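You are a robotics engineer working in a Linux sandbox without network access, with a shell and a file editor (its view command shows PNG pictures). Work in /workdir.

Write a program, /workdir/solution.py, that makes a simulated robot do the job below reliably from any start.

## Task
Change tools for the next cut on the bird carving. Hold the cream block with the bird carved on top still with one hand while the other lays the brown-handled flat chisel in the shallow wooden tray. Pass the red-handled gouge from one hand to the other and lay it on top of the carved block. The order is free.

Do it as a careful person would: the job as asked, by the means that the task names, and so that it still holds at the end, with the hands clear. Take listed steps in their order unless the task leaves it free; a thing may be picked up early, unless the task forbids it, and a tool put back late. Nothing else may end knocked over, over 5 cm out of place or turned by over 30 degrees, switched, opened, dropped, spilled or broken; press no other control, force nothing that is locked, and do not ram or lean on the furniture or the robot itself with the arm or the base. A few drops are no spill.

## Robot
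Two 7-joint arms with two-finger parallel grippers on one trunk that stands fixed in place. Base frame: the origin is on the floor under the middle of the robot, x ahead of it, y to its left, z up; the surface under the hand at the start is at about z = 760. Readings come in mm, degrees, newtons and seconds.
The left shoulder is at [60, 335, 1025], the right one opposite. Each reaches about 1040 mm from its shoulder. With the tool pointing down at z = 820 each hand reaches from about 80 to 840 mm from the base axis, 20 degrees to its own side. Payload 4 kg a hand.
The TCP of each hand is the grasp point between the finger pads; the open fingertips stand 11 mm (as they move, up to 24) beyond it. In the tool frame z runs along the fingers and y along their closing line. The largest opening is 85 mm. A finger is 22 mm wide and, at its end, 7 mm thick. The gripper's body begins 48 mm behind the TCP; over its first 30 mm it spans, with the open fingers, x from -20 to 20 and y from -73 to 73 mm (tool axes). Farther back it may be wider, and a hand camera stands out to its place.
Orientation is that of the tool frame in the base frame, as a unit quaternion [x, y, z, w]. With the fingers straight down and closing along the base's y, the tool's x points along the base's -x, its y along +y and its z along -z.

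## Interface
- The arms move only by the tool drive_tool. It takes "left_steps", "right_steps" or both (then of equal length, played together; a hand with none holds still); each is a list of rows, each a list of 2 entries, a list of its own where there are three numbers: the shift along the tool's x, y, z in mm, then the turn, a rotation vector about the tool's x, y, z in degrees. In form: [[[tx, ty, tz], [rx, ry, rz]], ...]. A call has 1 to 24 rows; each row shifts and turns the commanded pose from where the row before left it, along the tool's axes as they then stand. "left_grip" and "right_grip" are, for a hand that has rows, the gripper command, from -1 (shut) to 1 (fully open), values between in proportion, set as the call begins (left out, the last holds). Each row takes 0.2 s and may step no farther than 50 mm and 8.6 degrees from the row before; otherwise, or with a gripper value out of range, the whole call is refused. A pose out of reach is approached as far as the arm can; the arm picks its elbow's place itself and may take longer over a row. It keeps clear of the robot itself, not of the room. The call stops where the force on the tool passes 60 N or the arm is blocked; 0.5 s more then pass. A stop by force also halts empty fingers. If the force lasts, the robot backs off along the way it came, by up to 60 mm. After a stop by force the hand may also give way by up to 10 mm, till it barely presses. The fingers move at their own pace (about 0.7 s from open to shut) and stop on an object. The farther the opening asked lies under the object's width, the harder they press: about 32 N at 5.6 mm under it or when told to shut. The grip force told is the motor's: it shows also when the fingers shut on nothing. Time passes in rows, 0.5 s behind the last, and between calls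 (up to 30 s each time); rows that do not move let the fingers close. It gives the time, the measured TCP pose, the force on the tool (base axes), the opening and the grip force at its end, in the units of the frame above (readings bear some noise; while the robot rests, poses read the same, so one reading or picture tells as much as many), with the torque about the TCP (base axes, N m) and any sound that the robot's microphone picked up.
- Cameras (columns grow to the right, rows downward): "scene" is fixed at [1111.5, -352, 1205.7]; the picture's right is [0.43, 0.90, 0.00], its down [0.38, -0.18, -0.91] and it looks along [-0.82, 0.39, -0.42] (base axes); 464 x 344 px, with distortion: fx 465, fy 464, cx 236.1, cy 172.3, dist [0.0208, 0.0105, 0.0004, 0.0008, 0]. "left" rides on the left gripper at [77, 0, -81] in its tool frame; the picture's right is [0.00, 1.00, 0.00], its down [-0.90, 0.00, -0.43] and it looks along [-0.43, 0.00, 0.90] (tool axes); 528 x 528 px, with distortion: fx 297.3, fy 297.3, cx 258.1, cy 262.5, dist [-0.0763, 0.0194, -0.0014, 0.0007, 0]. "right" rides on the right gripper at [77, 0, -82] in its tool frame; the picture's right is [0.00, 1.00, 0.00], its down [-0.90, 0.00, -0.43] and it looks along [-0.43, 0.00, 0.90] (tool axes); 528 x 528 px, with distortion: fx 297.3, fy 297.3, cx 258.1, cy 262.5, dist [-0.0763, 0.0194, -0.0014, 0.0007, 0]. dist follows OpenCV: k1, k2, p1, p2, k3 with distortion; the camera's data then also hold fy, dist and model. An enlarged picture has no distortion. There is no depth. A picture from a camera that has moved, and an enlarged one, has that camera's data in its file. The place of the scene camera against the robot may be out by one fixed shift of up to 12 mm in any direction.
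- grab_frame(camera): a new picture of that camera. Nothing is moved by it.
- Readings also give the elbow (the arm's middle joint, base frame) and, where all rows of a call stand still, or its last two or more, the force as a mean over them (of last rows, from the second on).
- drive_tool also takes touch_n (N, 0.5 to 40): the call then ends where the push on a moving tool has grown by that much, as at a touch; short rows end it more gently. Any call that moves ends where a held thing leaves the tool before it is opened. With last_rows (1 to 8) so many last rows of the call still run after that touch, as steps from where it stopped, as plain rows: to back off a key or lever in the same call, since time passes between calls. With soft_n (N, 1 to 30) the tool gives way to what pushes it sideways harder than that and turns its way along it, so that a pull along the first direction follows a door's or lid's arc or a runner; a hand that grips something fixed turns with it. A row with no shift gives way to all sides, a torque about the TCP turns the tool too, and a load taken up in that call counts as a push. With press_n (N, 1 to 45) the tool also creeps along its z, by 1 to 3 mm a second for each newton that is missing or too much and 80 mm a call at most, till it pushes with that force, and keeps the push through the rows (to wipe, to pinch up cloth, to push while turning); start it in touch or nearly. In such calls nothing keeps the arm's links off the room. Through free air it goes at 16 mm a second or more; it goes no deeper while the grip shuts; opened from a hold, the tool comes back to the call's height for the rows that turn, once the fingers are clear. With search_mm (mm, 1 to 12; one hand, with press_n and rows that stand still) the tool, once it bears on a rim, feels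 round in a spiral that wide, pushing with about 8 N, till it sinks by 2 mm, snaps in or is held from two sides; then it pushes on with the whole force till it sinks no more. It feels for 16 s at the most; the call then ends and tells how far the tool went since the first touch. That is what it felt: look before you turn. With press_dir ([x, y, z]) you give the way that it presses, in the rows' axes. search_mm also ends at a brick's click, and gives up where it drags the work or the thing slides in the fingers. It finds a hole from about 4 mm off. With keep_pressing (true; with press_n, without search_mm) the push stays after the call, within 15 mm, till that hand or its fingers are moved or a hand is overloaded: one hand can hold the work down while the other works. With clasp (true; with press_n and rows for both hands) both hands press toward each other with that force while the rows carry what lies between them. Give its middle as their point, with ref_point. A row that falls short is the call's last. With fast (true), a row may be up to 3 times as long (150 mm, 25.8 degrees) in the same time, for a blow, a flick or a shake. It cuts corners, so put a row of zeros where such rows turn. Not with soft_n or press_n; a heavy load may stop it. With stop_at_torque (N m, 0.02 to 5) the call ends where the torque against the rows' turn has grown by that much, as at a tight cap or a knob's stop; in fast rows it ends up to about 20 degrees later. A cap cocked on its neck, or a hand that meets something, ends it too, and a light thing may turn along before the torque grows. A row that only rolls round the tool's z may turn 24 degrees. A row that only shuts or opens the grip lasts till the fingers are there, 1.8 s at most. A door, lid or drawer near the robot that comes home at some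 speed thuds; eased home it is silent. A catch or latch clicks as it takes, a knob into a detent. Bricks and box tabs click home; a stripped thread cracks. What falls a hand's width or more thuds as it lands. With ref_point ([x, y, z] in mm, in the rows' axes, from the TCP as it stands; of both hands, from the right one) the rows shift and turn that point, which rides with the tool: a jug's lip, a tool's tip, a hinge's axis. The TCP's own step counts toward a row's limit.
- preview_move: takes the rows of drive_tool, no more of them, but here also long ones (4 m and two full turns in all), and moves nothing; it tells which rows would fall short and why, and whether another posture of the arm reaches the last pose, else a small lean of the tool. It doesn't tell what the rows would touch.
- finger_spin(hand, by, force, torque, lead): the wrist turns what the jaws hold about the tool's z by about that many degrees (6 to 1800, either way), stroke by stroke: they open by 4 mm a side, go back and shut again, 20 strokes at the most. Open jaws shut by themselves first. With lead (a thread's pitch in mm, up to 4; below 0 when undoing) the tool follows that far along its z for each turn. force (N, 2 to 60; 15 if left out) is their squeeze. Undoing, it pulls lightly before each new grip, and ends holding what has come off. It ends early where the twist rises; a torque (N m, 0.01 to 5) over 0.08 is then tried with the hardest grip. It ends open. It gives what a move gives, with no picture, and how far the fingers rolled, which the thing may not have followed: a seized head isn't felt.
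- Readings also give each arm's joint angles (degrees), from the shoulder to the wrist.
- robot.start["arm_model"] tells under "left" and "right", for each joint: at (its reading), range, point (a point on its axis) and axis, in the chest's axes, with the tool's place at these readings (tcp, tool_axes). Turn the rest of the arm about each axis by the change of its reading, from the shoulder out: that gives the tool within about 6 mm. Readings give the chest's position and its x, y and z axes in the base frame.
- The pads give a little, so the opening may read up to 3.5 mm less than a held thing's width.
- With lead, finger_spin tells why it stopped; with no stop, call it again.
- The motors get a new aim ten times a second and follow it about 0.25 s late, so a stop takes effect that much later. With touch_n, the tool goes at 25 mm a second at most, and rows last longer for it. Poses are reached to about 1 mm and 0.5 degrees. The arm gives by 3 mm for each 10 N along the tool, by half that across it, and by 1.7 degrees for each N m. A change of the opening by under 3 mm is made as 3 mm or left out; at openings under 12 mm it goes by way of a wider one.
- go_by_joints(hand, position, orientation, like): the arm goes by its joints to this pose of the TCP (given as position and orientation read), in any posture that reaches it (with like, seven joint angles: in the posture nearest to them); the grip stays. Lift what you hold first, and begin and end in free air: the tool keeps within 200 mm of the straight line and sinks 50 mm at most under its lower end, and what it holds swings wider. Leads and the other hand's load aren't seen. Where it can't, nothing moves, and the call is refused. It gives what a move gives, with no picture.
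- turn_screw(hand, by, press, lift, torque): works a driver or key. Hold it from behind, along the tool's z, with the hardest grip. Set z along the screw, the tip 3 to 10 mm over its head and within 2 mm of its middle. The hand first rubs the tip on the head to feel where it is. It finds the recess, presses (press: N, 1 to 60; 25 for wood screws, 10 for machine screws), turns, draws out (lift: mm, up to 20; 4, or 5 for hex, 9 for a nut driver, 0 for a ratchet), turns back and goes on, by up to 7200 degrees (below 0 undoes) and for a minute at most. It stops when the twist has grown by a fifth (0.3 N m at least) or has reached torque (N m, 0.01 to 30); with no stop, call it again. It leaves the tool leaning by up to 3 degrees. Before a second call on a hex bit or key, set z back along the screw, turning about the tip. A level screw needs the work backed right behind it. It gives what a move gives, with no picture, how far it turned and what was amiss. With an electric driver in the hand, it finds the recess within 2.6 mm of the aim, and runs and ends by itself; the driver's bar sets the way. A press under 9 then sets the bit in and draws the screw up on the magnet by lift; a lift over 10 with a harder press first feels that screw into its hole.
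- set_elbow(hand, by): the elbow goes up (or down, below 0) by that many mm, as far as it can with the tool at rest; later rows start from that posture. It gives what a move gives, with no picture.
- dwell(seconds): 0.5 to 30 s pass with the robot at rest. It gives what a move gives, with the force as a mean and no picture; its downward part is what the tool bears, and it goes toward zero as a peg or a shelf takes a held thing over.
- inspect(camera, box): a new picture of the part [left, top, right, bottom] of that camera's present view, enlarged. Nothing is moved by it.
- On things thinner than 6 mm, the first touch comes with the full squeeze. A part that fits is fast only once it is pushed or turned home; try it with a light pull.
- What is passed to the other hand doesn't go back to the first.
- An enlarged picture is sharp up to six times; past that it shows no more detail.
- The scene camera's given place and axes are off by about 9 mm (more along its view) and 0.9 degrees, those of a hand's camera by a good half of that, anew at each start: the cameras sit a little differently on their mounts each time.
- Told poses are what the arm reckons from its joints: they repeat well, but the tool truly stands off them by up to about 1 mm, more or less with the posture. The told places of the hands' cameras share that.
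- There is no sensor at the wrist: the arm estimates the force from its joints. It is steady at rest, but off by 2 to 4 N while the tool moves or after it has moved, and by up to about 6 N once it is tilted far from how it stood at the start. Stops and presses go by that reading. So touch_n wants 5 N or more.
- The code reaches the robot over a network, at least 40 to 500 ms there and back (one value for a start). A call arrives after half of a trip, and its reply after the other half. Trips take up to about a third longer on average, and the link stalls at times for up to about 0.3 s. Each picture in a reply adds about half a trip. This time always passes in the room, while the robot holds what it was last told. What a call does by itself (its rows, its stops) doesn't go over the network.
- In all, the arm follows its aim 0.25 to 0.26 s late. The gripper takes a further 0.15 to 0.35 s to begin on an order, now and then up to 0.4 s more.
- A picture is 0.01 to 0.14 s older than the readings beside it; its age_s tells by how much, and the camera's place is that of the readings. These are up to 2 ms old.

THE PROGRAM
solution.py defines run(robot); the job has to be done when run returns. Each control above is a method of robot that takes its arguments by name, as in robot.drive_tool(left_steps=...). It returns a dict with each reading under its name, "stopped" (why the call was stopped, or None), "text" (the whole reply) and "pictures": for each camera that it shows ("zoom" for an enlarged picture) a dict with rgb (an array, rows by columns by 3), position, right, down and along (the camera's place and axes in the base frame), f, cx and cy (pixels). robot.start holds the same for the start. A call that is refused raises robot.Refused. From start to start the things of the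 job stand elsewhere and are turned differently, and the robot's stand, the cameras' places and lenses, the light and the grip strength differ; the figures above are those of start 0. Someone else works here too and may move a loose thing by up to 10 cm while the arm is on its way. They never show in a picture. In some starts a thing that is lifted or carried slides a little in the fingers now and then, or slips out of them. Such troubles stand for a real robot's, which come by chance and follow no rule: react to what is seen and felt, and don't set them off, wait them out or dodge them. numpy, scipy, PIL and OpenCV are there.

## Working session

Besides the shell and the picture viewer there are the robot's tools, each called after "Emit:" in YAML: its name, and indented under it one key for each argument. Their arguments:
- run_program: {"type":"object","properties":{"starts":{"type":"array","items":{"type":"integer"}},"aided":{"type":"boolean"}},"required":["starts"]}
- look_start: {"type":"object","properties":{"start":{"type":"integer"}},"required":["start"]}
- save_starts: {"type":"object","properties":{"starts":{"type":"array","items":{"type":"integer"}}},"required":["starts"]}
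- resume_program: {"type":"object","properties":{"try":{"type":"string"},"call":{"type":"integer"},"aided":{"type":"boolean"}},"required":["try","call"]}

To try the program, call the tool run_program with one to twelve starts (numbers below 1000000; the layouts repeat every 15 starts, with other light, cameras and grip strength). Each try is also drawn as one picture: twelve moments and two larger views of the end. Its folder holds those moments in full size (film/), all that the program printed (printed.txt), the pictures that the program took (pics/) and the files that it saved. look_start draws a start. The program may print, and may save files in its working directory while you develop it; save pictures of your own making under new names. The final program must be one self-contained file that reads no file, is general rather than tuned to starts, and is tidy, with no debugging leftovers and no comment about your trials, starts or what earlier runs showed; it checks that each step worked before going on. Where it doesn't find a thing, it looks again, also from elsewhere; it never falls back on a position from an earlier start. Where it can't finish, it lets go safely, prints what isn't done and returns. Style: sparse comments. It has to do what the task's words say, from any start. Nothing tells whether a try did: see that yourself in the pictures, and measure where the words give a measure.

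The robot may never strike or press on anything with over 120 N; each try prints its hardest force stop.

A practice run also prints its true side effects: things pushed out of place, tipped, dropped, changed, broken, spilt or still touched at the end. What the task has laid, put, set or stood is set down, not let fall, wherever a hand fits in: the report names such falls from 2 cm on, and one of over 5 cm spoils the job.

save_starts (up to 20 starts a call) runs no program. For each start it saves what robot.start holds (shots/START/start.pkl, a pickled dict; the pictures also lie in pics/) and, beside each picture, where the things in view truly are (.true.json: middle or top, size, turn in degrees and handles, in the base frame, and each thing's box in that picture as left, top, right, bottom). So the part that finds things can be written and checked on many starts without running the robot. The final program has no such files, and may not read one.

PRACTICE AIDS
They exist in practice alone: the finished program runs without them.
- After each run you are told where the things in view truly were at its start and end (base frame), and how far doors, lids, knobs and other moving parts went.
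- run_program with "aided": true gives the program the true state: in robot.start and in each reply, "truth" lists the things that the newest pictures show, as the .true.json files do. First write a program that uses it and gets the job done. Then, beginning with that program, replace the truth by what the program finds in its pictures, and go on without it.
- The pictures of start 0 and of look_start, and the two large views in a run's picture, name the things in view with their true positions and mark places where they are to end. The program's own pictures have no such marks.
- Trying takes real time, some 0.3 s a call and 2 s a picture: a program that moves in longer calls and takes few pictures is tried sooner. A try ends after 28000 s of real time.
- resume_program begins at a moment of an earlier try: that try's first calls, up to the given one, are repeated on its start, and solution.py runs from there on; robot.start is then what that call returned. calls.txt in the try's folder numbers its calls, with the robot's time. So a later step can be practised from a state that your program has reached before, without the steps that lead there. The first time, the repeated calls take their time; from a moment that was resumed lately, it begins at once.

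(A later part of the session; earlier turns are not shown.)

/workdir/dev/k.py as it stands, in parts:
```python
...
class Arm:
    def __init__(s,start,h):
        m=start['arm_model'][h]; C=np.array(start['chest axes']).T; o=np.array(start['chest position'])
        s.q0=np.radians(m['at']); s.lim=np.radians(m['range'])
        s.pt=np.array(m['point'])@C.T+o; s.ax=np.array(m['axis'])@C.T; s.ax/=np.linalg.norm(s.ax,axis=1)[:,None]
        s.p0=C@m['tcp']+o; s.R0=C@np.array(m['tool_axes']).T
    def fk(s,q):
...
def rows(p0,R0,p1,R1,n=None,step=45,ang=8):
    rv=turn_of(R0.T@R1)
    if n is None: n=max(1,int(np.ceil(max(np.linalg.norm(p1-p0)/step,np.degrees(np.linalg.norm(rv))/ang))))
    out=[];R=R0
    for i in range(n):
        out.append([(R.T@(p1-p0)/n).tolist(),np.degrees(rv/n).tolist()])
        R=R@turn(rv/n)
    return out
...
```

View /workdir/my/a.png

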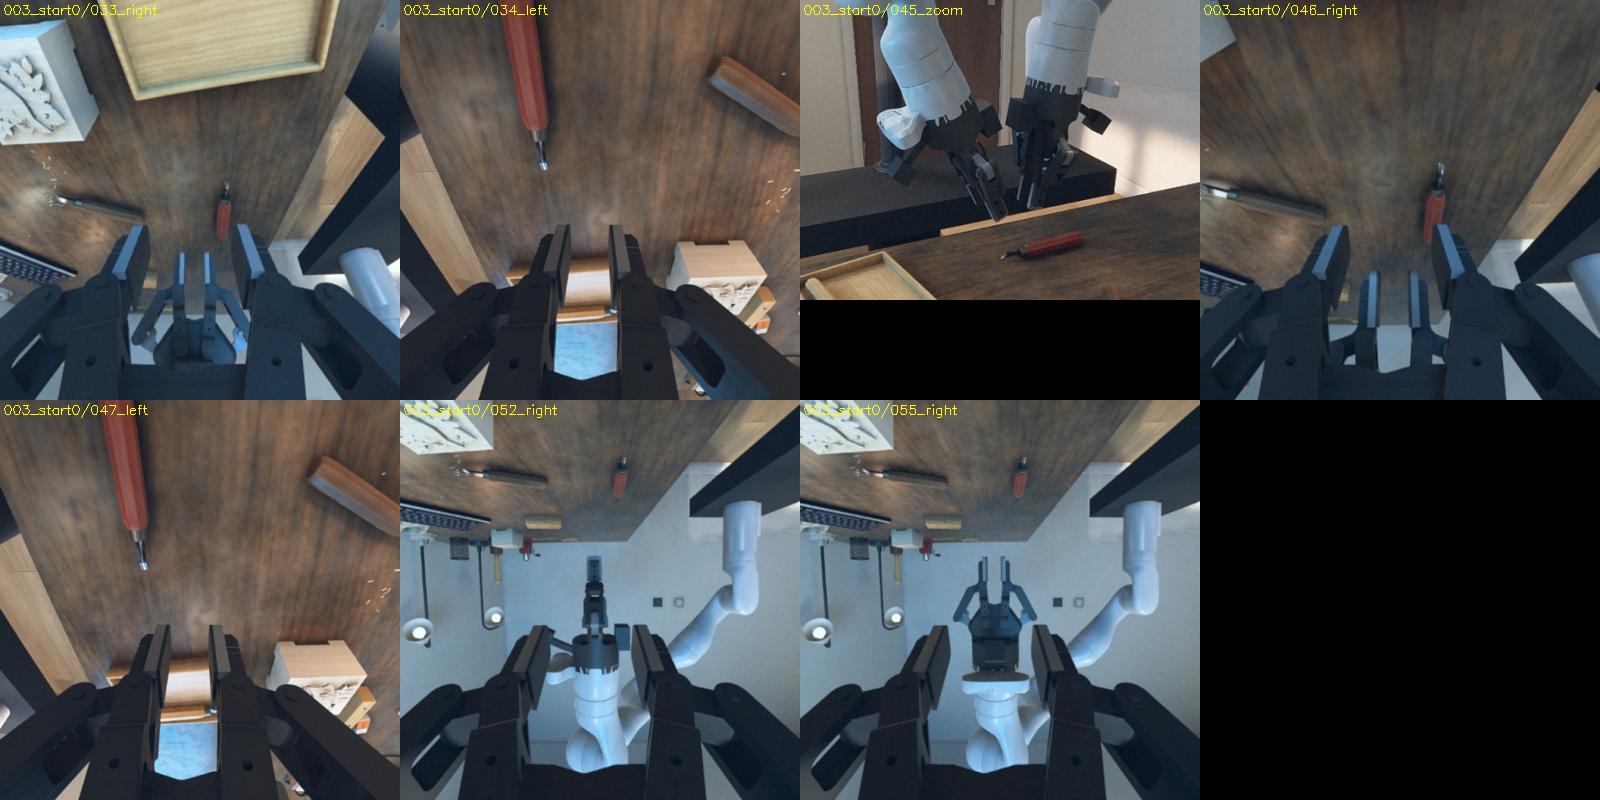

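```bash
cd /workdir && cat > dev/meas.py <<'E'
import cv2,json,numpy as np
def project(c,P):
    d=P-np.array(c['position']); z=d@np.array(c['along']); x=d@np.array(c['right'])/z; y=d@np.array(c['down'])/z
    k=c.get('dist',[0]*5); r2=x*x+y*y; g=1+k[0]*r2+k[1]*r2*r2
    xd=x*g+2*k[2]*x*y+k[3]*(r2+2*x*x); yd=y*g+k[2]*(r2+2*y*y)+2*k[3]*x*y
    return np.stack([c['cx']+c['f']*xd,c['cy']+c.get('fy',c['f'])*yd],-1).astype(np.float32)
outs=[]
for n in ('052_right','055_right'):
    c=json.load(open(f'runs/003_start0/pics/{n}.json')); im=cv2.imread(f'runs/003_start0/pics/{n}.png')
    X,Z=np.meshgrid(np.arange(-120,120,.5),np.arange(-330,40,.5))
    P=np.stack([500+X,0*X,950-Z],-1); uv=project(c,P)
    o=cv2.remap(im,uv,None,cv2.INTER_CUBIC); o=(255*(o/255.)**.6).astype(np.uint8)
    for x in range(-120,120,20): cv2.line(o,(2*(x+120),0),(2*(x+120),740),(0,255,0) if x==0 else (0,120,0),1); cv2.putText(o,str(x),(2*(x+120),10),0,.35,(0,0,255))
    for z in range(-320,40,20): cv2.line(o,(0,2*(z+330)),(480,2*(z+330)),(0,120,0),1); cv2.putText(o,str(z),(0,2*(z+330)),0,.35,(0,0,255))
    outs.append(o)
c=json.load(open('runs/002_start0/pics/002_left.json')); im=cv2.imread('runs/002_start0/pics/002_left.png')
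a=np.radians(-25);u=np.array([np.cos(a),np.sin(a),0]);v=np.array([-np.sin(a),np.cos(a),0])
V,U=np.meshgrid(np.arange(-30,30,.25),np.arange(-92.5,92.5,.25))
o=cv2.remap(im,project(c,np.array([659,71,770.5])+U[...,None]*u+V[...,None]*v),None,cv2.INTER_CUBIC)
for z in range(-90,90,10): cv2.line(o,(0,int(4*(z+92.5))),(40,int(4*(z+92.5))),(0,255,0),1); cv2.putText(o,str(z),(0,int(4*(z+92.5))),0,.35,(0,255,255))
cv2.line(o,(120,0),(120,30),(0,255,0));outs.append(o)
c=json.load(open('runs/003_start0/pics/034_left.json')); im=cv2.imread('runs/003_start0/pics/034_left.png')
c=json.load(open('runs/002_start0/pics/000_left.json')); im=cv2.imread('runs/002_start0/pics/000_left.png')
a=np.radians(-88);u=np.array([np.cos(a),np.sin(a),0]);v=np.array([-np.sin(a),np.cos(a),0])
o=cv2.remap(im,project(c,np.array([450,86,770.5])+U[...,None]*u+V[...,None]*v),None,cv2.INTER_CUBIC)
for z in range(-90,90,10): cv2.line(o,(0,int(4*(z+92.5))),(40,int(4*(z+92.5))),(0,255,0),1); cv2.putText(o,str(z),(0,int(4*(z+92.5))),0,.35,(0,255,255))
cv2.line(o,(120,0),(120,30),(0,255,0));outs.append(o)
cv2.imwrite('my/a.png',np.hstack(outs))
E
python3 dev/meas.py; python3 - <<'E'
import pickle,numpy as np
from scipy.spatial.transform import Rotation
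np.set_printoptions(precision=2,suppress=True)
for s in range(15):
    d=pickle.load(open(f'/workdir/shots/{s}/start.pkl','rb'))
    o=[]
    for h in('left','right'):
        c=d['pictures'][h];R=Rotation.from_quat(d[h+'_orientation']).as_matrix()
        o.append(f"{(R.T@(c['position']-np.array(d[h+'_position']))).round()} {(R.T@c['along'])} f{c['f']:.0f} k{c['dist'][0]:.2f}")
    print(s,*o)
E
```

```text
0 [ 77.   0. -82.] [-0.43  0.    0.9 ] f297 k-0.08 [ 76.   1. -81.] [-0.43  0.    0.9 ] f297 k-0.08
1 [ 79.   0. -81.] [-0.43  0.    0.9 ] f297 k-0.08 [ 77.   1. -81.] [-0.43  0.    0.9 ] f297 k-0.08
2 [ 78.  -0. -82.] [-0.43 -0.    0.9 ] f297 k-0.08 [ 77.   1. -81.] [-0.43  0.    0.9 ] f297 k-0.08
3 [ 77.  -1. -82.] [-0.43  0.    0.9 ] f297 k-0.08 [ 78.  -1. -81.] [-0.43  0.    0.9 ] f297 k-0.08
4 [ 76.   0. -81.] [-0.43  0.    0.9 ] f297 k-0.08 [ 76.  -0. -81.] [-0.43  0.    0.9 ] f297 k-0.08
5 [ 77.   1. -82.] [-0.43 -0.    0.9 ] f297 k-0.08 [ 76.   0. -81.] [-0.43  0.    0.9 ] f297 k-0.08
6 [ 76.  -1. -82.] [-0.43  0.    0.9 ] f297 k-0.08 [ 78.  -0. -81.] [-0.43  0.    0.9 ] f297 k-0.08
7 [ 78.   0. -81.] [-0.43  0.    0.9 ] f297 k-0.08 [ 76.   0. -81.] [-0.43  0.    0.9 ] f297 k-0.08
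8 [ 76.   0. -82.] [-0.43  0.    0.9 ] f297 k-0.08 [ 76.  -1. -81.] [-0.43  0.    0.9 ] f297 k-0.08
9 [ 76.   1. -81.] [-0.43  0.    0.9 ] f297 k-0.08 [ 76.  -1. -81.] [-0.43  0.    0.9 ] f297 k-0.08
10 [ 76.   0. -82.] [-0.43 -0.    0.9 ] f297 k-0.08 [ 77.  -1. -81.] [-0.43 -0.    0.9 ] f297 k-0.08
11 [ 78.  -0. -82.] [-0.43  0.    0.9 ] f297 k-0.08 [ 78.   1. -81.] [-0.43  0.    0.9 ] f297 k-0.08
12 [ 76.  -1. -82.] [-0.43 -0.    0.9 ] f297 k-0.08 [ 78.  -1. -81.] [-0.43 -0.    0.9 ] f297 k-0.08
13 [ 78.  -1. -81.] [-0.43  0.    0.9 ] f297 k-0.08 [ 78.   1. -81.] [-0.43  0.    0.9 ] f297 k-0.08
14 [ 78.  -0. -81.] [-0.43 -0.    0.9 ] f297 k-0.08 [ 78.   1. -81.] [-0.43 -0.    0.9 ] f297 k-0.08
```

View /workdir/my/a.png

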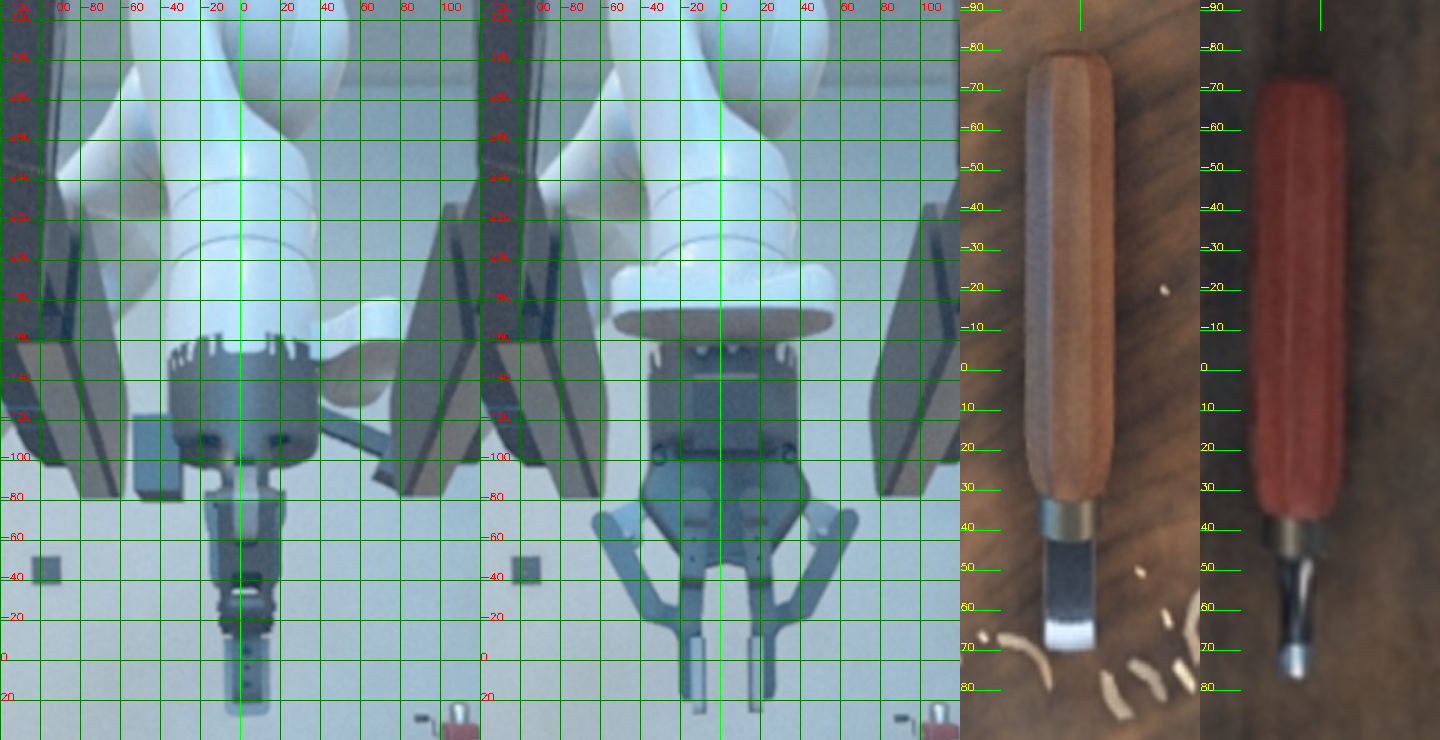

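```bash
cd /workdir && cat > dev/p0_head.py <<'E'
"""Lay the chisel in the tray while the block is held, then pass the gouge and lay it on the block.

Lengths are in mm, angles in degrees unless a name says otherwise.
A place is (x, y, z, yaw); a tool's yaw points from its butt to its blade.
A hand pose is (x, y, z, heading, lean): heading is the side that its camera is on,
and lean tips the hand over toward that side.
A grip is (offset along the tool, heading less the tool's yaw, lean, depth beyond the TCP).
"""
import itertools
from collections import namedtuple

import cv2
import numpy as np
from scipy.optimize import least_squares
from scipy.spatial.transform import Rotation

HANDS = ("left", "right")
OTHER = {"left": "right", "right": "left"}
SIDE = {"left": 1, "right": -1}
UP = np.array([0.0, 0.0, 1.0])

TABLE = 760.0
BLOCK_SIDE, BLOCK_FACE, BLOCK_TOP = 90.0, TABLE + 58, TABLE + 62
TRAY_SIZE, TRAY_INSIDE = (185.0, 150.0), (170.0, 134.0)
TRAY_FLOOR, TRAY_RIM = TABLE + 5, TABLE + 22
TOOL_END, HANDLE_END, HANDLE_RADIUS = 75.0, 36.0, 10.5
BALANCE, BUTT_GRIP, NECK_GRIP = -12.0, -55.0, 9.0

FINGER_TIP = 24.0
OPENING = 48.0
CARRY = TABLE + 55
TRAVEL = TABLE + 175
HOLD_FORCE = 14.0


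class Trouble(Exception):
    """A step did not work out; the scene has to be looked at afresh."""


def wrap(angle):
    return (np.asarray(angle) + 180.0) % 360.0 - 180.0


def direction(yaw):
    a = np.radians(yaw)
    return np.stack([np.cos(a), np.sin(a), np.zeros_like(a)], -1)


def turn(rotvec):
    rotvec = np.asarray(rotvec, float)
    return Rotation.from_rotvec(rotvec.reshape(-1, 3)).as_matrix().reshape(rotvec.shape + (3,))


def rotvec_of(matrix):
    return Rotation.from_matrix(matrix.reshape(-1, 3, 3)).as_rotvec().reshape(matrix.shape[:-1])


def axes_of(pose):
    ahead, lean = direction(pose[..., 3]), np.radians(pose[..., 4:5])
    x = ahead * np.cos(lean) - UP * np.sin(lean)
    z = -ahead * np.sin(lean) - UP * np.cos(lean)
    return np.stack([x, np.cross(z, x), z], -1)


def at_height(pose, z):
    pose = np.array(pose, float)
    pose[..., 2] = z
    return pose


def backed_off(pose, distance):
    pose = np.array(pose, float)
    pose[..., :3] -= distance * axes_of(pose)[..., 2]
    return pose


def make_grip(offset, flip, lean):
    """The deepest grip whose fingertips still clear what the tool lies on."""
    a = np.radians(abs(lean))
    return np.array([offset, flip, lean, FINGER_TIP - (HANDLE_RADIUS - 1.5 - 10 * np.sin(a)) / np.cos(a)])


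def pose_for(place, grip):
    point = place[:3] + grip[0] * direction(place[3])
    return backed_off([*point, place[3] + grip[1], grip[2]], grip[3])


def seen_from(place, other):
    """The other place in the axes of the first."""
    d = other[:3] - place[:3]
    return np.array([d @ direction(place[3]), d @ direction(place[3] + 90), d[2], wrap(other[3] - place[3])])
E
cat > dev/p1_plan.py <<'E'


# ---------------------------------------------------------------- arms and planning

HAND_BALLS = np.array([
    [0, 18, 6, 18], [0, -18, 6, 18], [0, 35, -30, 24], [0, -35, -30, 24], [0, 48, -65, 26], [0, -48, -65, 26],
    [0, 0, -70, 40], [0, 0, -120, 45], [-42, 0, -100, 28], [80, 0, -90, 28], [58, 28, -165, 30],
    [58, -28, -165, 30], [0, 0, -180, 42], [0, 0, -240, 45]], float)
FOREARM, UPPER_ARM = np.linspace(0, 0.8, 5), np.linspace(0, 1, 7)
RADII = np.r_[HAND_BALLS[:, 3], np.full(len(FOREARM), 55.0), np.full(len(UPPER_ARM), 62.0)]
FINGERS, HAND = 4, 12
TRUNK = np.array([[0, 0, z, 45] for z in range(780, 1400, 60)]
                 + [[60, y, z, 55] for y in (-332, 332) for z in range(780, 1000, 60)], float)
SWIVELS = (-20.0, -50.0, -80.0, -110.0)

Route = namedtuple("Route", "grip poses joints balls score")


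def gap(a, a_radii, b, b_radii):
    """Least clearance between two sets of balls, over any leading axes."""
    square = (a ** 2).sum(-1)[..., :, None] + (b ** 2).sum(-1)[..., None, :] - 2 * a @ np.swapaxes(b, -1, -2)
    return (np.sqrt(np.maximum(square, 0)) - a_radii[:, None] - b_radii).min((-1, -2))


def block_gap(points, radii, block):
    d = points - block[:3]
    outside = np.stack([np.abs(d @ direction(block[3])) - BLOCK_SIDE / 2,
                        np.abs(d @ direction(block[3] + 90)) - BLOCK_SIDE / 2, points[..., 2] - BLOCK_TOP], -1)
    return (np.linalg.norm(np.maximum(outside, 0), axis=-1) - radii).min(-1)


class Arm:
    """Kinematics of one arm for many postures at once; joint angles are in radians."""

    def __init__(self, start, hand):
        model = start["arm_model"][hand]
        chest, origin = np.array(start["chest axes"]).T, np.array(start["chest position"])
        self.zero, self.limits = np.radians(model["at"]), np.radians(model["range"])
        self.points = np.array(model["point"]) @ chest.T + origin
        self.axes = np.array(model["axis"]) @ chest.T
        self.axes /= np.linalg.norm(self.axes, axis=1, keepdims=True)
        self.tcp, self.tool_axes = chest @ model["tcp"] + origin, chest @ np.array(model["tool_axes"]).T

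    def forward(self, q):
        rot, shift, points, axes = np.eye(3), np.zeros(q.shape[:-1] + (3,)), [], []
        for i in range(7):
            points.append(rot @ self.points[i] + shift)
            rot = rot @ turn((q[..., i:i + 1] - self.zero[i]) * self.axes[i])
            axes.append(rot @ self.axes[i])
            shift = points[-1] - rot @ self.points[i]
        return rot @ self.tcp + shift, rot @ self.tool_axes, np.stack(points, -2), np.stack(axes, -2)

    def approach(self, q, pose, rounds, free=np.ones(7)):
        """Least joint motion toward the poses, which is how the arm follows rows."""
        goal = axes_of(pose)
        for _ in range(rounds):
            tcp, rot, points, axes = self.forward(q)
            jac = np.concatenate([np.cross(axes, tcp[:, None] - points) / 1000, axes], 2) * free[:, None]
            error = np.concatenate([(pose[:, :3] - tcp) / 1000, rotvec_of(goal @ rot.transpose(0, 2, 1))], 1)
            step = (jac @ np.linalg.solve(jac.transpose(0, 2, 1) @ jac + 1e-4 * np.eye(6), error[..., None]))[..., 0]
            q = q + step / np.maximum(1, np.abs(step).max(1, keepdims=True) / 0.4)
        return q, np.linalg.norm(error, axis=1)

    def postures(self, poses, swivels):
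        """Joint angles for the poses with the third joint at the given swivels; NaN where there are none."""
        q = np.radians(np.tile([0.0, 50, 0, 80, 40, 70, 0], (len(poses), 1)))
        q[:, 2] = np.radians(swivels)
        rot = self.forward(q)[1]
        spin = rot.transpose(0, 2, 1) @ axes_of(poses)
        q[:, 6] = np.arctan2(spin[:, 1, 0], spin[:, 0, 0]) * np.sign(self.axes[6] @ self.tool_axes[:, 2])
        q, error = self.approach(q, poses, 25, np.array([1.0, 1, 0, 1, 1, 1, 1]))
        q = np.radians(wrap(np.degrees(q)))
        q[(error > 1e-3) | (q[:, 1] < 0) | (q[:, 5] < 0)] = np.nan
        return q

    def follow(self, q, poses, steps):
        """Joint angles and poses along straight legs, each cut into its number of steps."""
        joints, passed, worst = [q], [poses[:, 0]], np.zeros(len(q))
        for leg, count in enumerate(steps):
            for k in range(1, count + 1):
                passed.append(poses[:, leg] + (poses[:, leg + 1] - poses[:, leg]) * k / count)
                q, error = self.approach(q, passed[-1], 3)
                joints.append(q)
                worst = np.maximum(worst, error)
        return np.stack(joints, 1), np.stack(passed, 1), worst < 0.01

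    def slack(self, q):
        """Degrees to the nearest joint limit, stretched elbow or straight wrist."""
        ends = np.minimum(q - self.limits[:, 0], self.limits[:, 1] - q).min(-1)
        return np.degrees(np.minimum(ends, np.minimum(q[..., 3] - 0.25, q[..., 5] - 0.1)))

    def balls(self, q):
        tcp, rot, points, _ = self.forward(q)
        shoulder, elbow, wrist = (points[..., i:i + 1, :] for i in (1, 3, 5))
        return np.concatenate([tcp[..., None, :] + HAND_BALLS[:, :3] @ np.swapaxes(rot, -1, -2),
                               wrist + FOREARM[:, None] * (elbow - wrist),
                               elbow + UPPER_ARM[:, None] * (shoulder - elbow)], -2)

    def room(self, balls):
        """Clearance to the trunk, and of the links to what stands on the bench."""
        outer = slice(0, -len(UPPER_ARM))
        return np.minimum(gap(balls[..., outer, :], RADII[outer], TRUNK[:, :3], TRUNK[:, 3]),
                          (balls[..., HAND + 2:, 2] - RADII[HAND + 2:]).min(-1) - TABLE - 110)


def merit(slack, clearance):
    """Below 0 a move is unsafe; above it, more room counts up to a point."""
    worst = np.minimum((slack - 4) / 20, (clearance - 12) / 50)
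    return np.where(worst > 0, np.minimum(worst, 1.0) + 0.1 * np.minimum(worst, 2.0), worst)


def rate_routes(arm, starts, options, steps, block, loaded):
    """Simulate (grip, poses) options from their starting joint angles and keep the safe ones, best first.

    loaded is the range of steps in which the tool in the hand has to clear the block.
    """
    valid = np.flatnonzero(~np.isnan(starts[:, 0]))
    if not len(valid):
        return []
    grips, poses = (np.array([options[i][k] for i in valid]) for k in (0, 1))
    joints, passed, reached = arm.follow(starts[valid], poses, steps)
    balls = arm.balls(joints)
    clearance = np.minimum(arm.room(balls), 2 * block_gap(balls[..., FINGERS:, :], RADII[FINGERS:], block) + 12).min(1)
    carried = passed[:, loaded]
    held = carried[..., :3] + grips[:, None, 3:4] * axes_of(carried)[..., 2]
    along = np.linspace(-65, 65, 6) - grips[:, None, :1]
    tool = held[..., None, :] + along[..., None] * direction(carried[..., 3] - grips[:, None, 1])[..., None, :]
    clearance = np.minimum(clearance, 3 * block_gap(tool, 12.0, block).min(1, initial=100))
    scores = merit(arm.slack(joints).min(1), clearance)
    effort = (np.abs(np.diff(poses[..., 3])).sum(1) / 1500 + np.linalg.norm(np.diff(poses[..., :3], axis=1), axis=2).sum(1) / 4000
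              + np.abs(grips[:, 2]) / 150)
    routes = [Route(grips[i], poses[i], joints[i], balls[i], scores[i] - effort[i])
              for i in np.flatnonzero(reached & (scores > 0))]
    return sorted(routes, key=lambda route: -route.score)


def turned_from(heading, pose):
    """The pose with its heading reached from the given one the short way and, if not too far, the long way."""
    short = float(wrap(pose[3] - heading))
    ways = [short] + ([short - np.copysign(360, short)] if abs(short) > 60 else [])
    return [np.r_[pose[:3], heading + way, pose[4]] for way in ways]


def carry_routes(arm, block, goals, height, pick=None, grips=(), held=None):
    """Routes that bring a tool to one of the goals with its axis at the given height on the way.

    The poses are: over the pick, grasp, lifted, half way, over the goal, goal, clear of the goal.
    With held = (joint angles, pose, grip) the tool is in the hand already.
    """
    options, swivels = [], []
    for grip in [held[2]] if held else grips:
        grasp = held[1] if held else pose_for(pick, grip)
        level = pose_for(np.array([0, 0, height, 0.0]), grip)[2]
        lifted = at_height(grasp, max(level, grasp[2] + (0 if held else 35)))
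        first = grasp if held else at_height(grasp, TRAVEL)
        for goal in goals:
            for end in turned_from(grasp[3], pose_for(goal, grip)):
                over = at_height(end, level)
                middle = (lifted + over) / 2
                away = (middle[:2] - block[:2]) / max(np.linalg.norm(middle[:2] - block[:2]), 1.0)
                for detour in (0, 90) if height < BLOCK_TOP else (0,):
                    via = middle + np.r_[detour * away, 0, 0, 0]
                    for swivel in SWIVELS[:1] if held else SWIVELS:
                        options.append((grip, [first, grasp, lifted, via, over, end, at_height(end, TRAVEL)]))
                        swivels.append(swivel)
    if held:
        starts = np.tile(held[0], (len(options), 1))
    else:
        starts = arm.postures(np.array([poses[0] for _, poses in options]), swivels)
    return rate_routes(arm, starts, options, (2, 1, 6, 6, 1, 2), block, slice(4, 15))


def hold_pose(block, heading, lean):
    return backed_off([*block[:2], BLOCK_TOP + 11 * np.sin(np.radians(abs(lean))), heading, lean], FINGER_TIP - 2)


def hold_routes(arm, block):
    """Routes from above down onto the block, for a hand that leans away from its camera."""
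    options, swivels = [], []
    for heading, lean, swivel in itertools.product(range(0, 360, 20), (-12, -25, -38), SWIVELS):
        pose = hold_pose(block, heading, lean)
        options.append((np.array([0, 0, lean, 0.0]), [at_height(pose, TRAVEL + 20), pose]))
        swivels.append(swivel)
    starts = arm.postures(np.array([poses[0] for _, poses in options]), swivels)
    return rate_routes(arm, starts, options, (2,), block, slice(0, 0))


def best_pair(holds, carries, first_step=0):
    """The hold and the carry that go best together, as (score, hold, carry), or None."""
    if not holds or not carries:
        return None
    carries, best = carries[:150], None
    moving = np.array([route.balls[first_step:] for route in carries])
    scores = np.array([route.score for route in carries])
    for hold in holds[:120]:
        safety = merit(90.0, gap(moving, RADII, hold.balls[-1], RADII).min(1))
        total = np.where(safety > 0, 2 * safety + scores + hold.score, -np.inf)
        i = int(np.argmax(total))
        if total[i] > (best[0] if best else -np.inf):
            best = (total[i], hold, carries[i])
    return best


def tray_goals(tray, occupants):
    """Places lengthwise in the tray, in the middle of the widest free lane."""
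    half = TRAY_INSIDE[1] / 2
    taken = []
    for occupant in occupants:
        _, across, _, yaw = seen_from(tray, occupant)
        spread = TOOL_END * abs(np.sin(np.radians(yaw))) + HANDLE_RADIUS
        taken.append((across - spread, across + spread))
    bounds = [(-half, -half)] + sorted(taken) + [(half, half)]
    low, high = max(((a[1], b[0]) for a, b in zip(bounds, bounds[1:])), key=lambda lane: lane[1] - lane[0])
    point = tray[:2] + (low + high) / 2 * direction(tray[3] + 90)[:2]
    return [np.array([*point, TRAY_FLOOR + HANDLE_RADIUS, tray[3] + flip]) for flip in (0, 180)]


def block_goal(block, yaw):
    """The place on the block that has the tool's balance point over its middle."""
    return np.array([*(block[:2] - BALANCE * direction(yaw)[:2]), BLOCK_TOP + HANDLE_RADIUS, yaw])


def block_goals(block):
    return [block_goal(block, block[3] + yaw) for yaw in range(0, 360, 45)]


def single_grips():
    return [make_grip(BALANCE, flip, lean) for flip in (0, 180) for lean in (0, -12, 12, -24, 24)]


def pass_grips(butt_first, leans):
    """Grips for giver and taker on the two ends of the handle, leaning apart in a V with the cameras outside."""
    ends = [(BUTT_GRIP, 180), (NECK_GRIP, 0)][::1 if butt_first else -1]
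    return [make_grip(*end, lean) for end, lean in zip(ends, leans)]


def meeting_places(block, others):
    """Places for the pass, low over the bench, the ones with most free bench under them first."""
    spots = [np.array([x, y, CARRY, 0.0]) for x in range(400, 601, 50) for y in range(-200, 201, 50)]

    def freedom(spot):
        clear = min(np.linalg.norm(spot[:2] - place[:2]) - size for place, size in [(block, 110)] + others)
        return min(clear, 110) - abs(spot[1]) / 4 - abs(spot[0] - 470) / 5

    chosen = []
    for spot in sorted(spots, key=freedom, reverse=True):
        if len(chosen) < 3 and all(np.linalg.norm(spot - c) > 90 for c in chosen):
            chosen.append(spot)
    return [np.r_[spot[:3], yaw] for spot in chosen for yaw in range(0, 360, 30)]


def take_routes(arm, block, meeting, grip):
    """Routes that come in along the fingers, take the tool at the meeting place and lay it on the block."""
    options, swivels = [], []
    level = pose_for(np.array([0, 0, BLOCK_TOP + 45, 0.0]), grip)[2]
    for place in meeting:
        grasp = pose_for(place, grip)
        for goal in block_goals(block):
            for end in turned_from(grasp[3], pose_for(goal, grip)):
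                for swivel in SWIVELS[:3]:
                    options.append((grip, [backed_off(grasp, 115), grasp, at_height(grasp, level),
                                           at_height(end, level), end, at_height(end, TRAVEL)]))
                    swivels.append(swivel)
    starts = arm.postures(np.array([poses[0] for _, poses in options]), swivels)
    return rate_routes(arm, starts, options, (2, 1, 10, 1, 1), block, slice(2, 3))


def plan_pass(arms, gouge, block, meeting):
    """The best (giver, giver's route, taker's route, meeting place), or None."""
    best, best_score = None, -np.inf
    usual = "left" if gouge[1] > block[1] else "right"
    for leans, giver in itertools.product(((18, 24), (8, 34), (30, 12)), (usual, OTHER[usual])):
        for butt_first in (False, True):
            give_grip, take_grip = pass_grips(butt_first, leans)
            gives = carry_routes(arms[giver], block, meeting, CARRY, pick=gouge, grips=[give_grip])
            gives_at = [[r for r in gives if np.linalg.norm(r.poses[5, :3] - pose_for(place, give_grip)[:3]) < 1][:4]
                        for place in meeting]
            usable = [place for place, routes in zip(meeting, gives_at) if routes]
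            takes = take_routes(arms[OTHER[giver]], block, usable, take_grip) if usable else []
            for place, routes in zip(meeting, gives_at):
                there = pose_for(place, take_grip)[:3]
                for give, take in itertools.product(routes, [r for r in takes if np.linalg.norm(r.poses[1, :3] - there) < 1][:6]):
                    links = gap(give.balls[16, HAND:], RADII[HAND:], take.balls[:3], RADII).min()
                    links = min(links, gap(give.balls[16], RADII, take.balls[:3, HAND:], RADII[HAND:]).min())
                    safety = merit(90.0, links)
                    if safety > 0 and safety + give.score + take.score > best_score:
                        best, best_score = (giver, give, take, place), safety + give.score + take.score
        if best_score > 1.2:
            break
    return best
E
cat > dev/t_plan.py <<'E'
import pickle,json,time,sys
exec(open('dev/p0_head.py').read()+open('dev/p1_plan.py').read())
np.set_printoptions(precision=0,suppress=True,linewidth=200)
def load(s):
    d=pickle.load(open(f'shots/{s}/start.pkl','rb'))
    T={}
    for t in json.load(open(f'shots/{s}/pics/000_right.true.json'))['things']:
        if 'centre' in t and 'yaw' in t: T[t['name']]=np.array(t['centre']+[t['yaw']])
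    return d,T
if __name__=='__main__':
  for s in map(int,sys.argv[1:]):
    d,T=load(s); arms={h:Arm(d,h) for h in HANDS}
    block,tray,ch,go=T['carved bird block'],T['tool tray'],T['flat chisel'],T['narrow gouge']
    t=time.time()
    for holder in HANDS:
        H=hold_routes(arms[holder],block); C=carry_routes(arms[OTHER[holder]],block,tray_goals(tray,[T['wide gouge']]),CARRY,pick=ch,grips=single_grips())
        b=best_pair(H,C)
        if b: print(s,holder,len(H),len(C),'score %.2f'%b[0],'gap %.0f'%gap(b[2].balls,RADII,b[1].balls[-1],RADII).min(),'hold',b[1].poses[-1],np.degrees(b[1].joints[-1]),'%.2f'%b[1].score,'carry',b[2].grip,b[2].poses[[1,5],3],np.degrees(b[2].joints[16]),'%.2f'%b[2].score,'%.1fs'%(time.time()-t))
        else: print(s,holder,len(H),len(C),None)
    t=time.time()
    p=plan_pass(arms,go,block,meeting_places(block,[(tray,120)]))
    if p: print('   pass',p[0],p[3],p[1].grip,p[1].poses[[1,5],3],'%.2f'%p[1].score,np.degrees(p[1].joints[16]),'take',p[2].poses[[1,4],3],'%.2f'%p[2].score,np.degrees(p[2].joints[2]),'%.1fs'%(time.time()-t))
    else: print('   pass None')
E
python3 dev/t_plan.py $(seq 0 14)
```

```text
0 left 48 19 None
0 right 127 32 score 4.07 gap 65 hold [ 653. -147.  846.   60.  -12.] [-17.  69. -75.  73.  64.  71.   8.] 1.05 carry [-12. 180.  12.  17.] [155. 189.] [ 36.  72. -63.  59.  73.  79.  81.] 0.81 0.6s
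   pass left [450.  50. 815.   0.] [ 9.  0. 18. 18.] [-88.   0.] 0.88 [ 26.  49.  -5.  76.  -5.  71. -28.] take [180. 181.] 0.85 [ 35.  43. -41. 107.  70.  52.  62.] 2.1s
1 left 56 83 score 2.15 gap 33 hold [ 661. -115.  846.  260.  -38.] [  6.  82. -78.  40.  43.  68.  62.] 0.42 carry [-12. 180.  24.  19.] [155.  74.] [48. 44. -6. 99. 14. 60. 10.] 0.79 0.5s
1 right 122 90 score 4.32 gap 108 hold [ 657. -132.  846.   60.  -12.] [ -7.  56. -46.  72.  36.  57.  22.] 1.05 carry [-12. 180.   0.  15.] [155. 254.] [ 30.  57. -54.  94.  53.  58.   4.] 0.88 1.5s
   pass left [450. 150. 815.  30.] [ 9.  0. 18. 18.] [43. 30.] 0.86 [-19.  60. -65.  92.  38.  69. -82.] take [210. 191.] 0.83 [ 21.  60. -69. 103.  89.  65.  86.] 1.3s
2 left 16 64 score 0.94 gap 15 hold [809. -75. 846. 300. -38.] [  6.  82. -78.  35.  61.  54.  25.] 0.01 carry [-12. 180.  24.  19.] [155.  76.] [27. 50. -3. 84. 22. 65. 34.] 0.78 0.2s
2 right 36 33 score 3.92 gap 83 hold [809. -99. 846.  60. -38.] [-15.  80. -77.  51.  55.  53.  32.] 0.85 carry [-12.   0. -24.  19.] [ -25. -104.] [ 13.  85. -87.  64.  73.  68.  29.] 0.79 0.5s
   pass left [450.  50. 815. 180.] [-55. 180.  18.  18.] [314. 360.] 0.87 [ 21.  54. -13.  65.   2.  77. -31.] take [180. 197.] 0.76 [ 18.  62. -71. 102.  87.  78.  63.] 1.8s
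3 left 142 94 score 3.30 gap 47 hold [599. 217. 846. 260. -38.] [-18.  54. -20.  76. -23.  64. 117.] 0.88 carry [-12. 180.   0.  15.] [155. 130.] [ 26.  44. -41. 110.  43.  42.  38.] 0.89 1.0s
3 right 52 102 None
   pass right [ 550. -100.  815.  330.] [ 9.  0. 18. 18.] [-150. -390.] 0.69 [ 13.  53.  -6.  66.  -8.  73. -45.] take [510. 582.] 0.82 [  9.  62. -69.  99.  89.  60. 102.] 1.0s
4 left 32 117 score 3.10 gap 48 hold [ 711. -132.  846.  280.  -38.] [  6.  81. -77.  44.  53.  56.  38.] 0.68 carry [-12. 180.  24.  19.] [155.  92.] [35. 51. -5. 84. 26. 64. 38.] 0.83 0.5s
4 right 102 74 score 4.17 gap 75 hold [ 711. -154.  847.   80.  -25.] [ -4.  57. -20.  60.  -8.  58.  78.] 0.97 carry [-12.   0.   0.  15.] [-25. -88.] [ 33.  61. -32.  61.  31.  65.  25.] 0.95 1.2s
   pass left [450. 200. 815. 240.] [-55. 180.  18.  18.] [54. 60.] 0.72 [ -40.   79.  -94.   99.   63.   83. -118.] take [240. 184.] 0.79 [ 18.  66. -71.  89.  82.  55. 134.] 1.4s
5 left 136 64 score 3.74 gap 62 hold [622. 167. 846. 260. -38.] [-30.  76. -76.  70.  36.  67.  73.] 0.88 carry [-12. 180.  24.  19.] [155.  12.] [ -9.  43. -27. 112.  20.  56. -18.] 0.66 0.6s
5 right 67 84 None
   pass left [450.   0. 815. 120.] [ 9.  0. 18. 18.] [148. 120.] 0.26 [ -9.  76. -93. 110.  88.  75. 136.] take [300. 266.] 0.86 [  7.  45. -20.  91. -13.  50. -73.] 1.0s
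6 left 56 112 None
6 right 151 86 score 4.14 gap 68 hold [ 551. -252.  847.  100.  -25.] [-17.  44. -19.  89. -14.  55. 111.] 0.97 carry [-12.   0.   0.  15.] [ -25. -100.] [ 37.  57. -35.  74.  34.  59.  23.] 0.95 1.5s
   pass left [500.  50. 815.   0.] [ 9.  0. 18. 18.] [30.  0.] 0.84 [ 18.  56. -20.  64.   8.  78. -34.] take [180. 117.] 0.82 [ 30.  46. -41. 102.  70.  53.  69.] 1.8s
7 left 16 76 None
7 right 89 32 score 3.50 gap 54 hold [ 733. -169.  846.   60.  -38.] [-30.  75. -74.  75.  54.  44.  27.] 0.88 carry [-12.   0. -24.  19.] [-25. -22.] [ 49.  75. -64.  57.  87.  73. -83.] 0.79 0.5s
   pass left [450. 100. 815. 210.] [-55. 180.  18.  18.] [293. 390.] 0.86 [ 16.  45.  -1.  83. -14.  65. -39.] take [210. 186.] 0.82 [ 15.  60. -69. 103.  89.  62.  92.] 1.8s
8 left 12 82 None
8 right 89 90 score 4.39 gap 108 hold [ 732. -202.  846.   40.  -12.] [-10.  62. -47.  58.  40.  63.  10.] 1.04 carry [-12.   0.   0.  15.] [-25.  10.] [ 51.  53.  -9.  72.   8.  56. -71.] 0.96 0.9s
   pass left [450. 100. 815. 180.] [-55. 180.  18.  18.] [1. 0.] 0.90 [  2.  60. -48.  70.  30.  80. -46.] take [180. 188.] 0.82 [ 35.  50. -43.  94.  69.  58.  71.] 1.9s
9 left 40 68 score 2.27 gap 50 hold [766. -40. 846. 280. -38.] [  1.  83. -78.  35.  47.  64.  52.] 0.01 carry [-12. 180.  24.  19.] [155. -77.] [-35.  40. -24. 118. -10.  37. -53.] 0.59 0.3s
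9 right 48 32 score 3.46 gap 63 hold [758. -62. 846.  40. -38.] [-15.  73. -72.  77.  85.  42. -25.] 0.88 carry [-12. 180.  24.  19.] [155. 103.] [  30.   91. -100.   75.  105.   77.  153.] 0.38 0.5s
   pass left [450. 100. 815.  30.] [ 9.  0. 18. 18.] [52. 30.] 0.86 [-13.  61. -65.  88.  39.  69. -86.] take [210. 194.] 0.81 [ 16.  55. -66. 112.  89.  59.  84.] 2.3s
10 left 32 122 None
10 right 136 95 score 4.36 gap 103 hold [ 639. -230.  846.   60.  -12.] [-27.  67. -75.  80.  61.  69.  14.] 1.05 carry [-12. 180.   0.  15.] [155. 190.] [ 31.  44. -37. 107.  38.  42.  80.] 0.94 1.3s
   pass left [450. 200. 815. 210.] [-55. 180.  18.  18.] [10. 30.] 0.89 [-26.  61. -63.  86.  39.  74. -71.] take [210. 180.] 0.80 [ 27.  68. -73.  85.  91.  71.  97.] 1.1s
11 left 12 92 None
11 right 88 66 score 4.25 gap 121 hold [ 748. -186.  847.   60.  -25.] [-22.  75. -76.  61.  59.  63.  27.] 0.97 carry [-12. 180.  12.  17.] [155. 176.] [ 29.  68. -68.  85.  77.  75.  75.] 0.88 0.7s
   pass left [400. 100. 815.   0.] [ 9.  0. 18. 18.] [-82.   0.] 0.89 [  7.  46. -33.  91.  15.  64. -43.] take [180. 178.] 0.80 [ 44.  46. -42. 102.  68.  58.  58.] 2.0s
12 left 32 68 None
12 right 131 60 score 4.03 gap 74 hold [ 649. -213.  847.   60.  -25.] [-33.  66. -73.  86.  57.  52.  17.] 0.97 carry [-12.   0. -12.  17.] [-25.  13.] [ 67.  62.  -1.  51.  14.  65. -86.] 0.81 0.9s
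   pass left [450.   0. 815. 330.] [-55. 180.  18.  18.] [188. 150.] 0.84 [  7.  42. -55. 120.  75.  40.  97.] take [330. 288.] 0.80 [ 16.  51. -20.  76.  -6.  67. -58.] 1.3s
13 left 12 74 None
13 right 90 30 score 3.82 gap 66 hold [ 730. -247.  846.   20.  -38.] [-34.  67. -70.  95.  99.  41. -52.] 0.88 carry [-12. 180.  24.  19.] [155. 111.] [ 43.  78. -75.  64.  88.  62. 140.] 0.72 0.5s
   pass left [550.   0. 815. 270.] [-55. 180.  18.  18.] [62. 90.] 0.89 [ -11.   58.  -60.   88.   42.   51. -143.] take [270. 219.] 0.80 [   9.   46.  -19.   88.  -13.   39. -102.] 2.2s
14 left 64 84 None
14 right 141 86 score 4.23 gap 79 hold [ 588. -195.  846.   20.  -12.] [-24.  60. -72.  95.  69.  63. -45.] 1.05 carry [-12.   0.   0.  15.] [-25.  74.] [  64.   48.    7.   83.   -7.   49. -129.] 0.91 1.3s
   pass left [600.  50. 815.  90.] [ 9.  0. 18. 18.] [52. 90.] 0.56 [ -14.   77.  -85.   76.   67.   73. -151.] take [270. 265.] 0.86 [  -2.   58.  -45.   76.   20.   47. -125.] 2.1s
```

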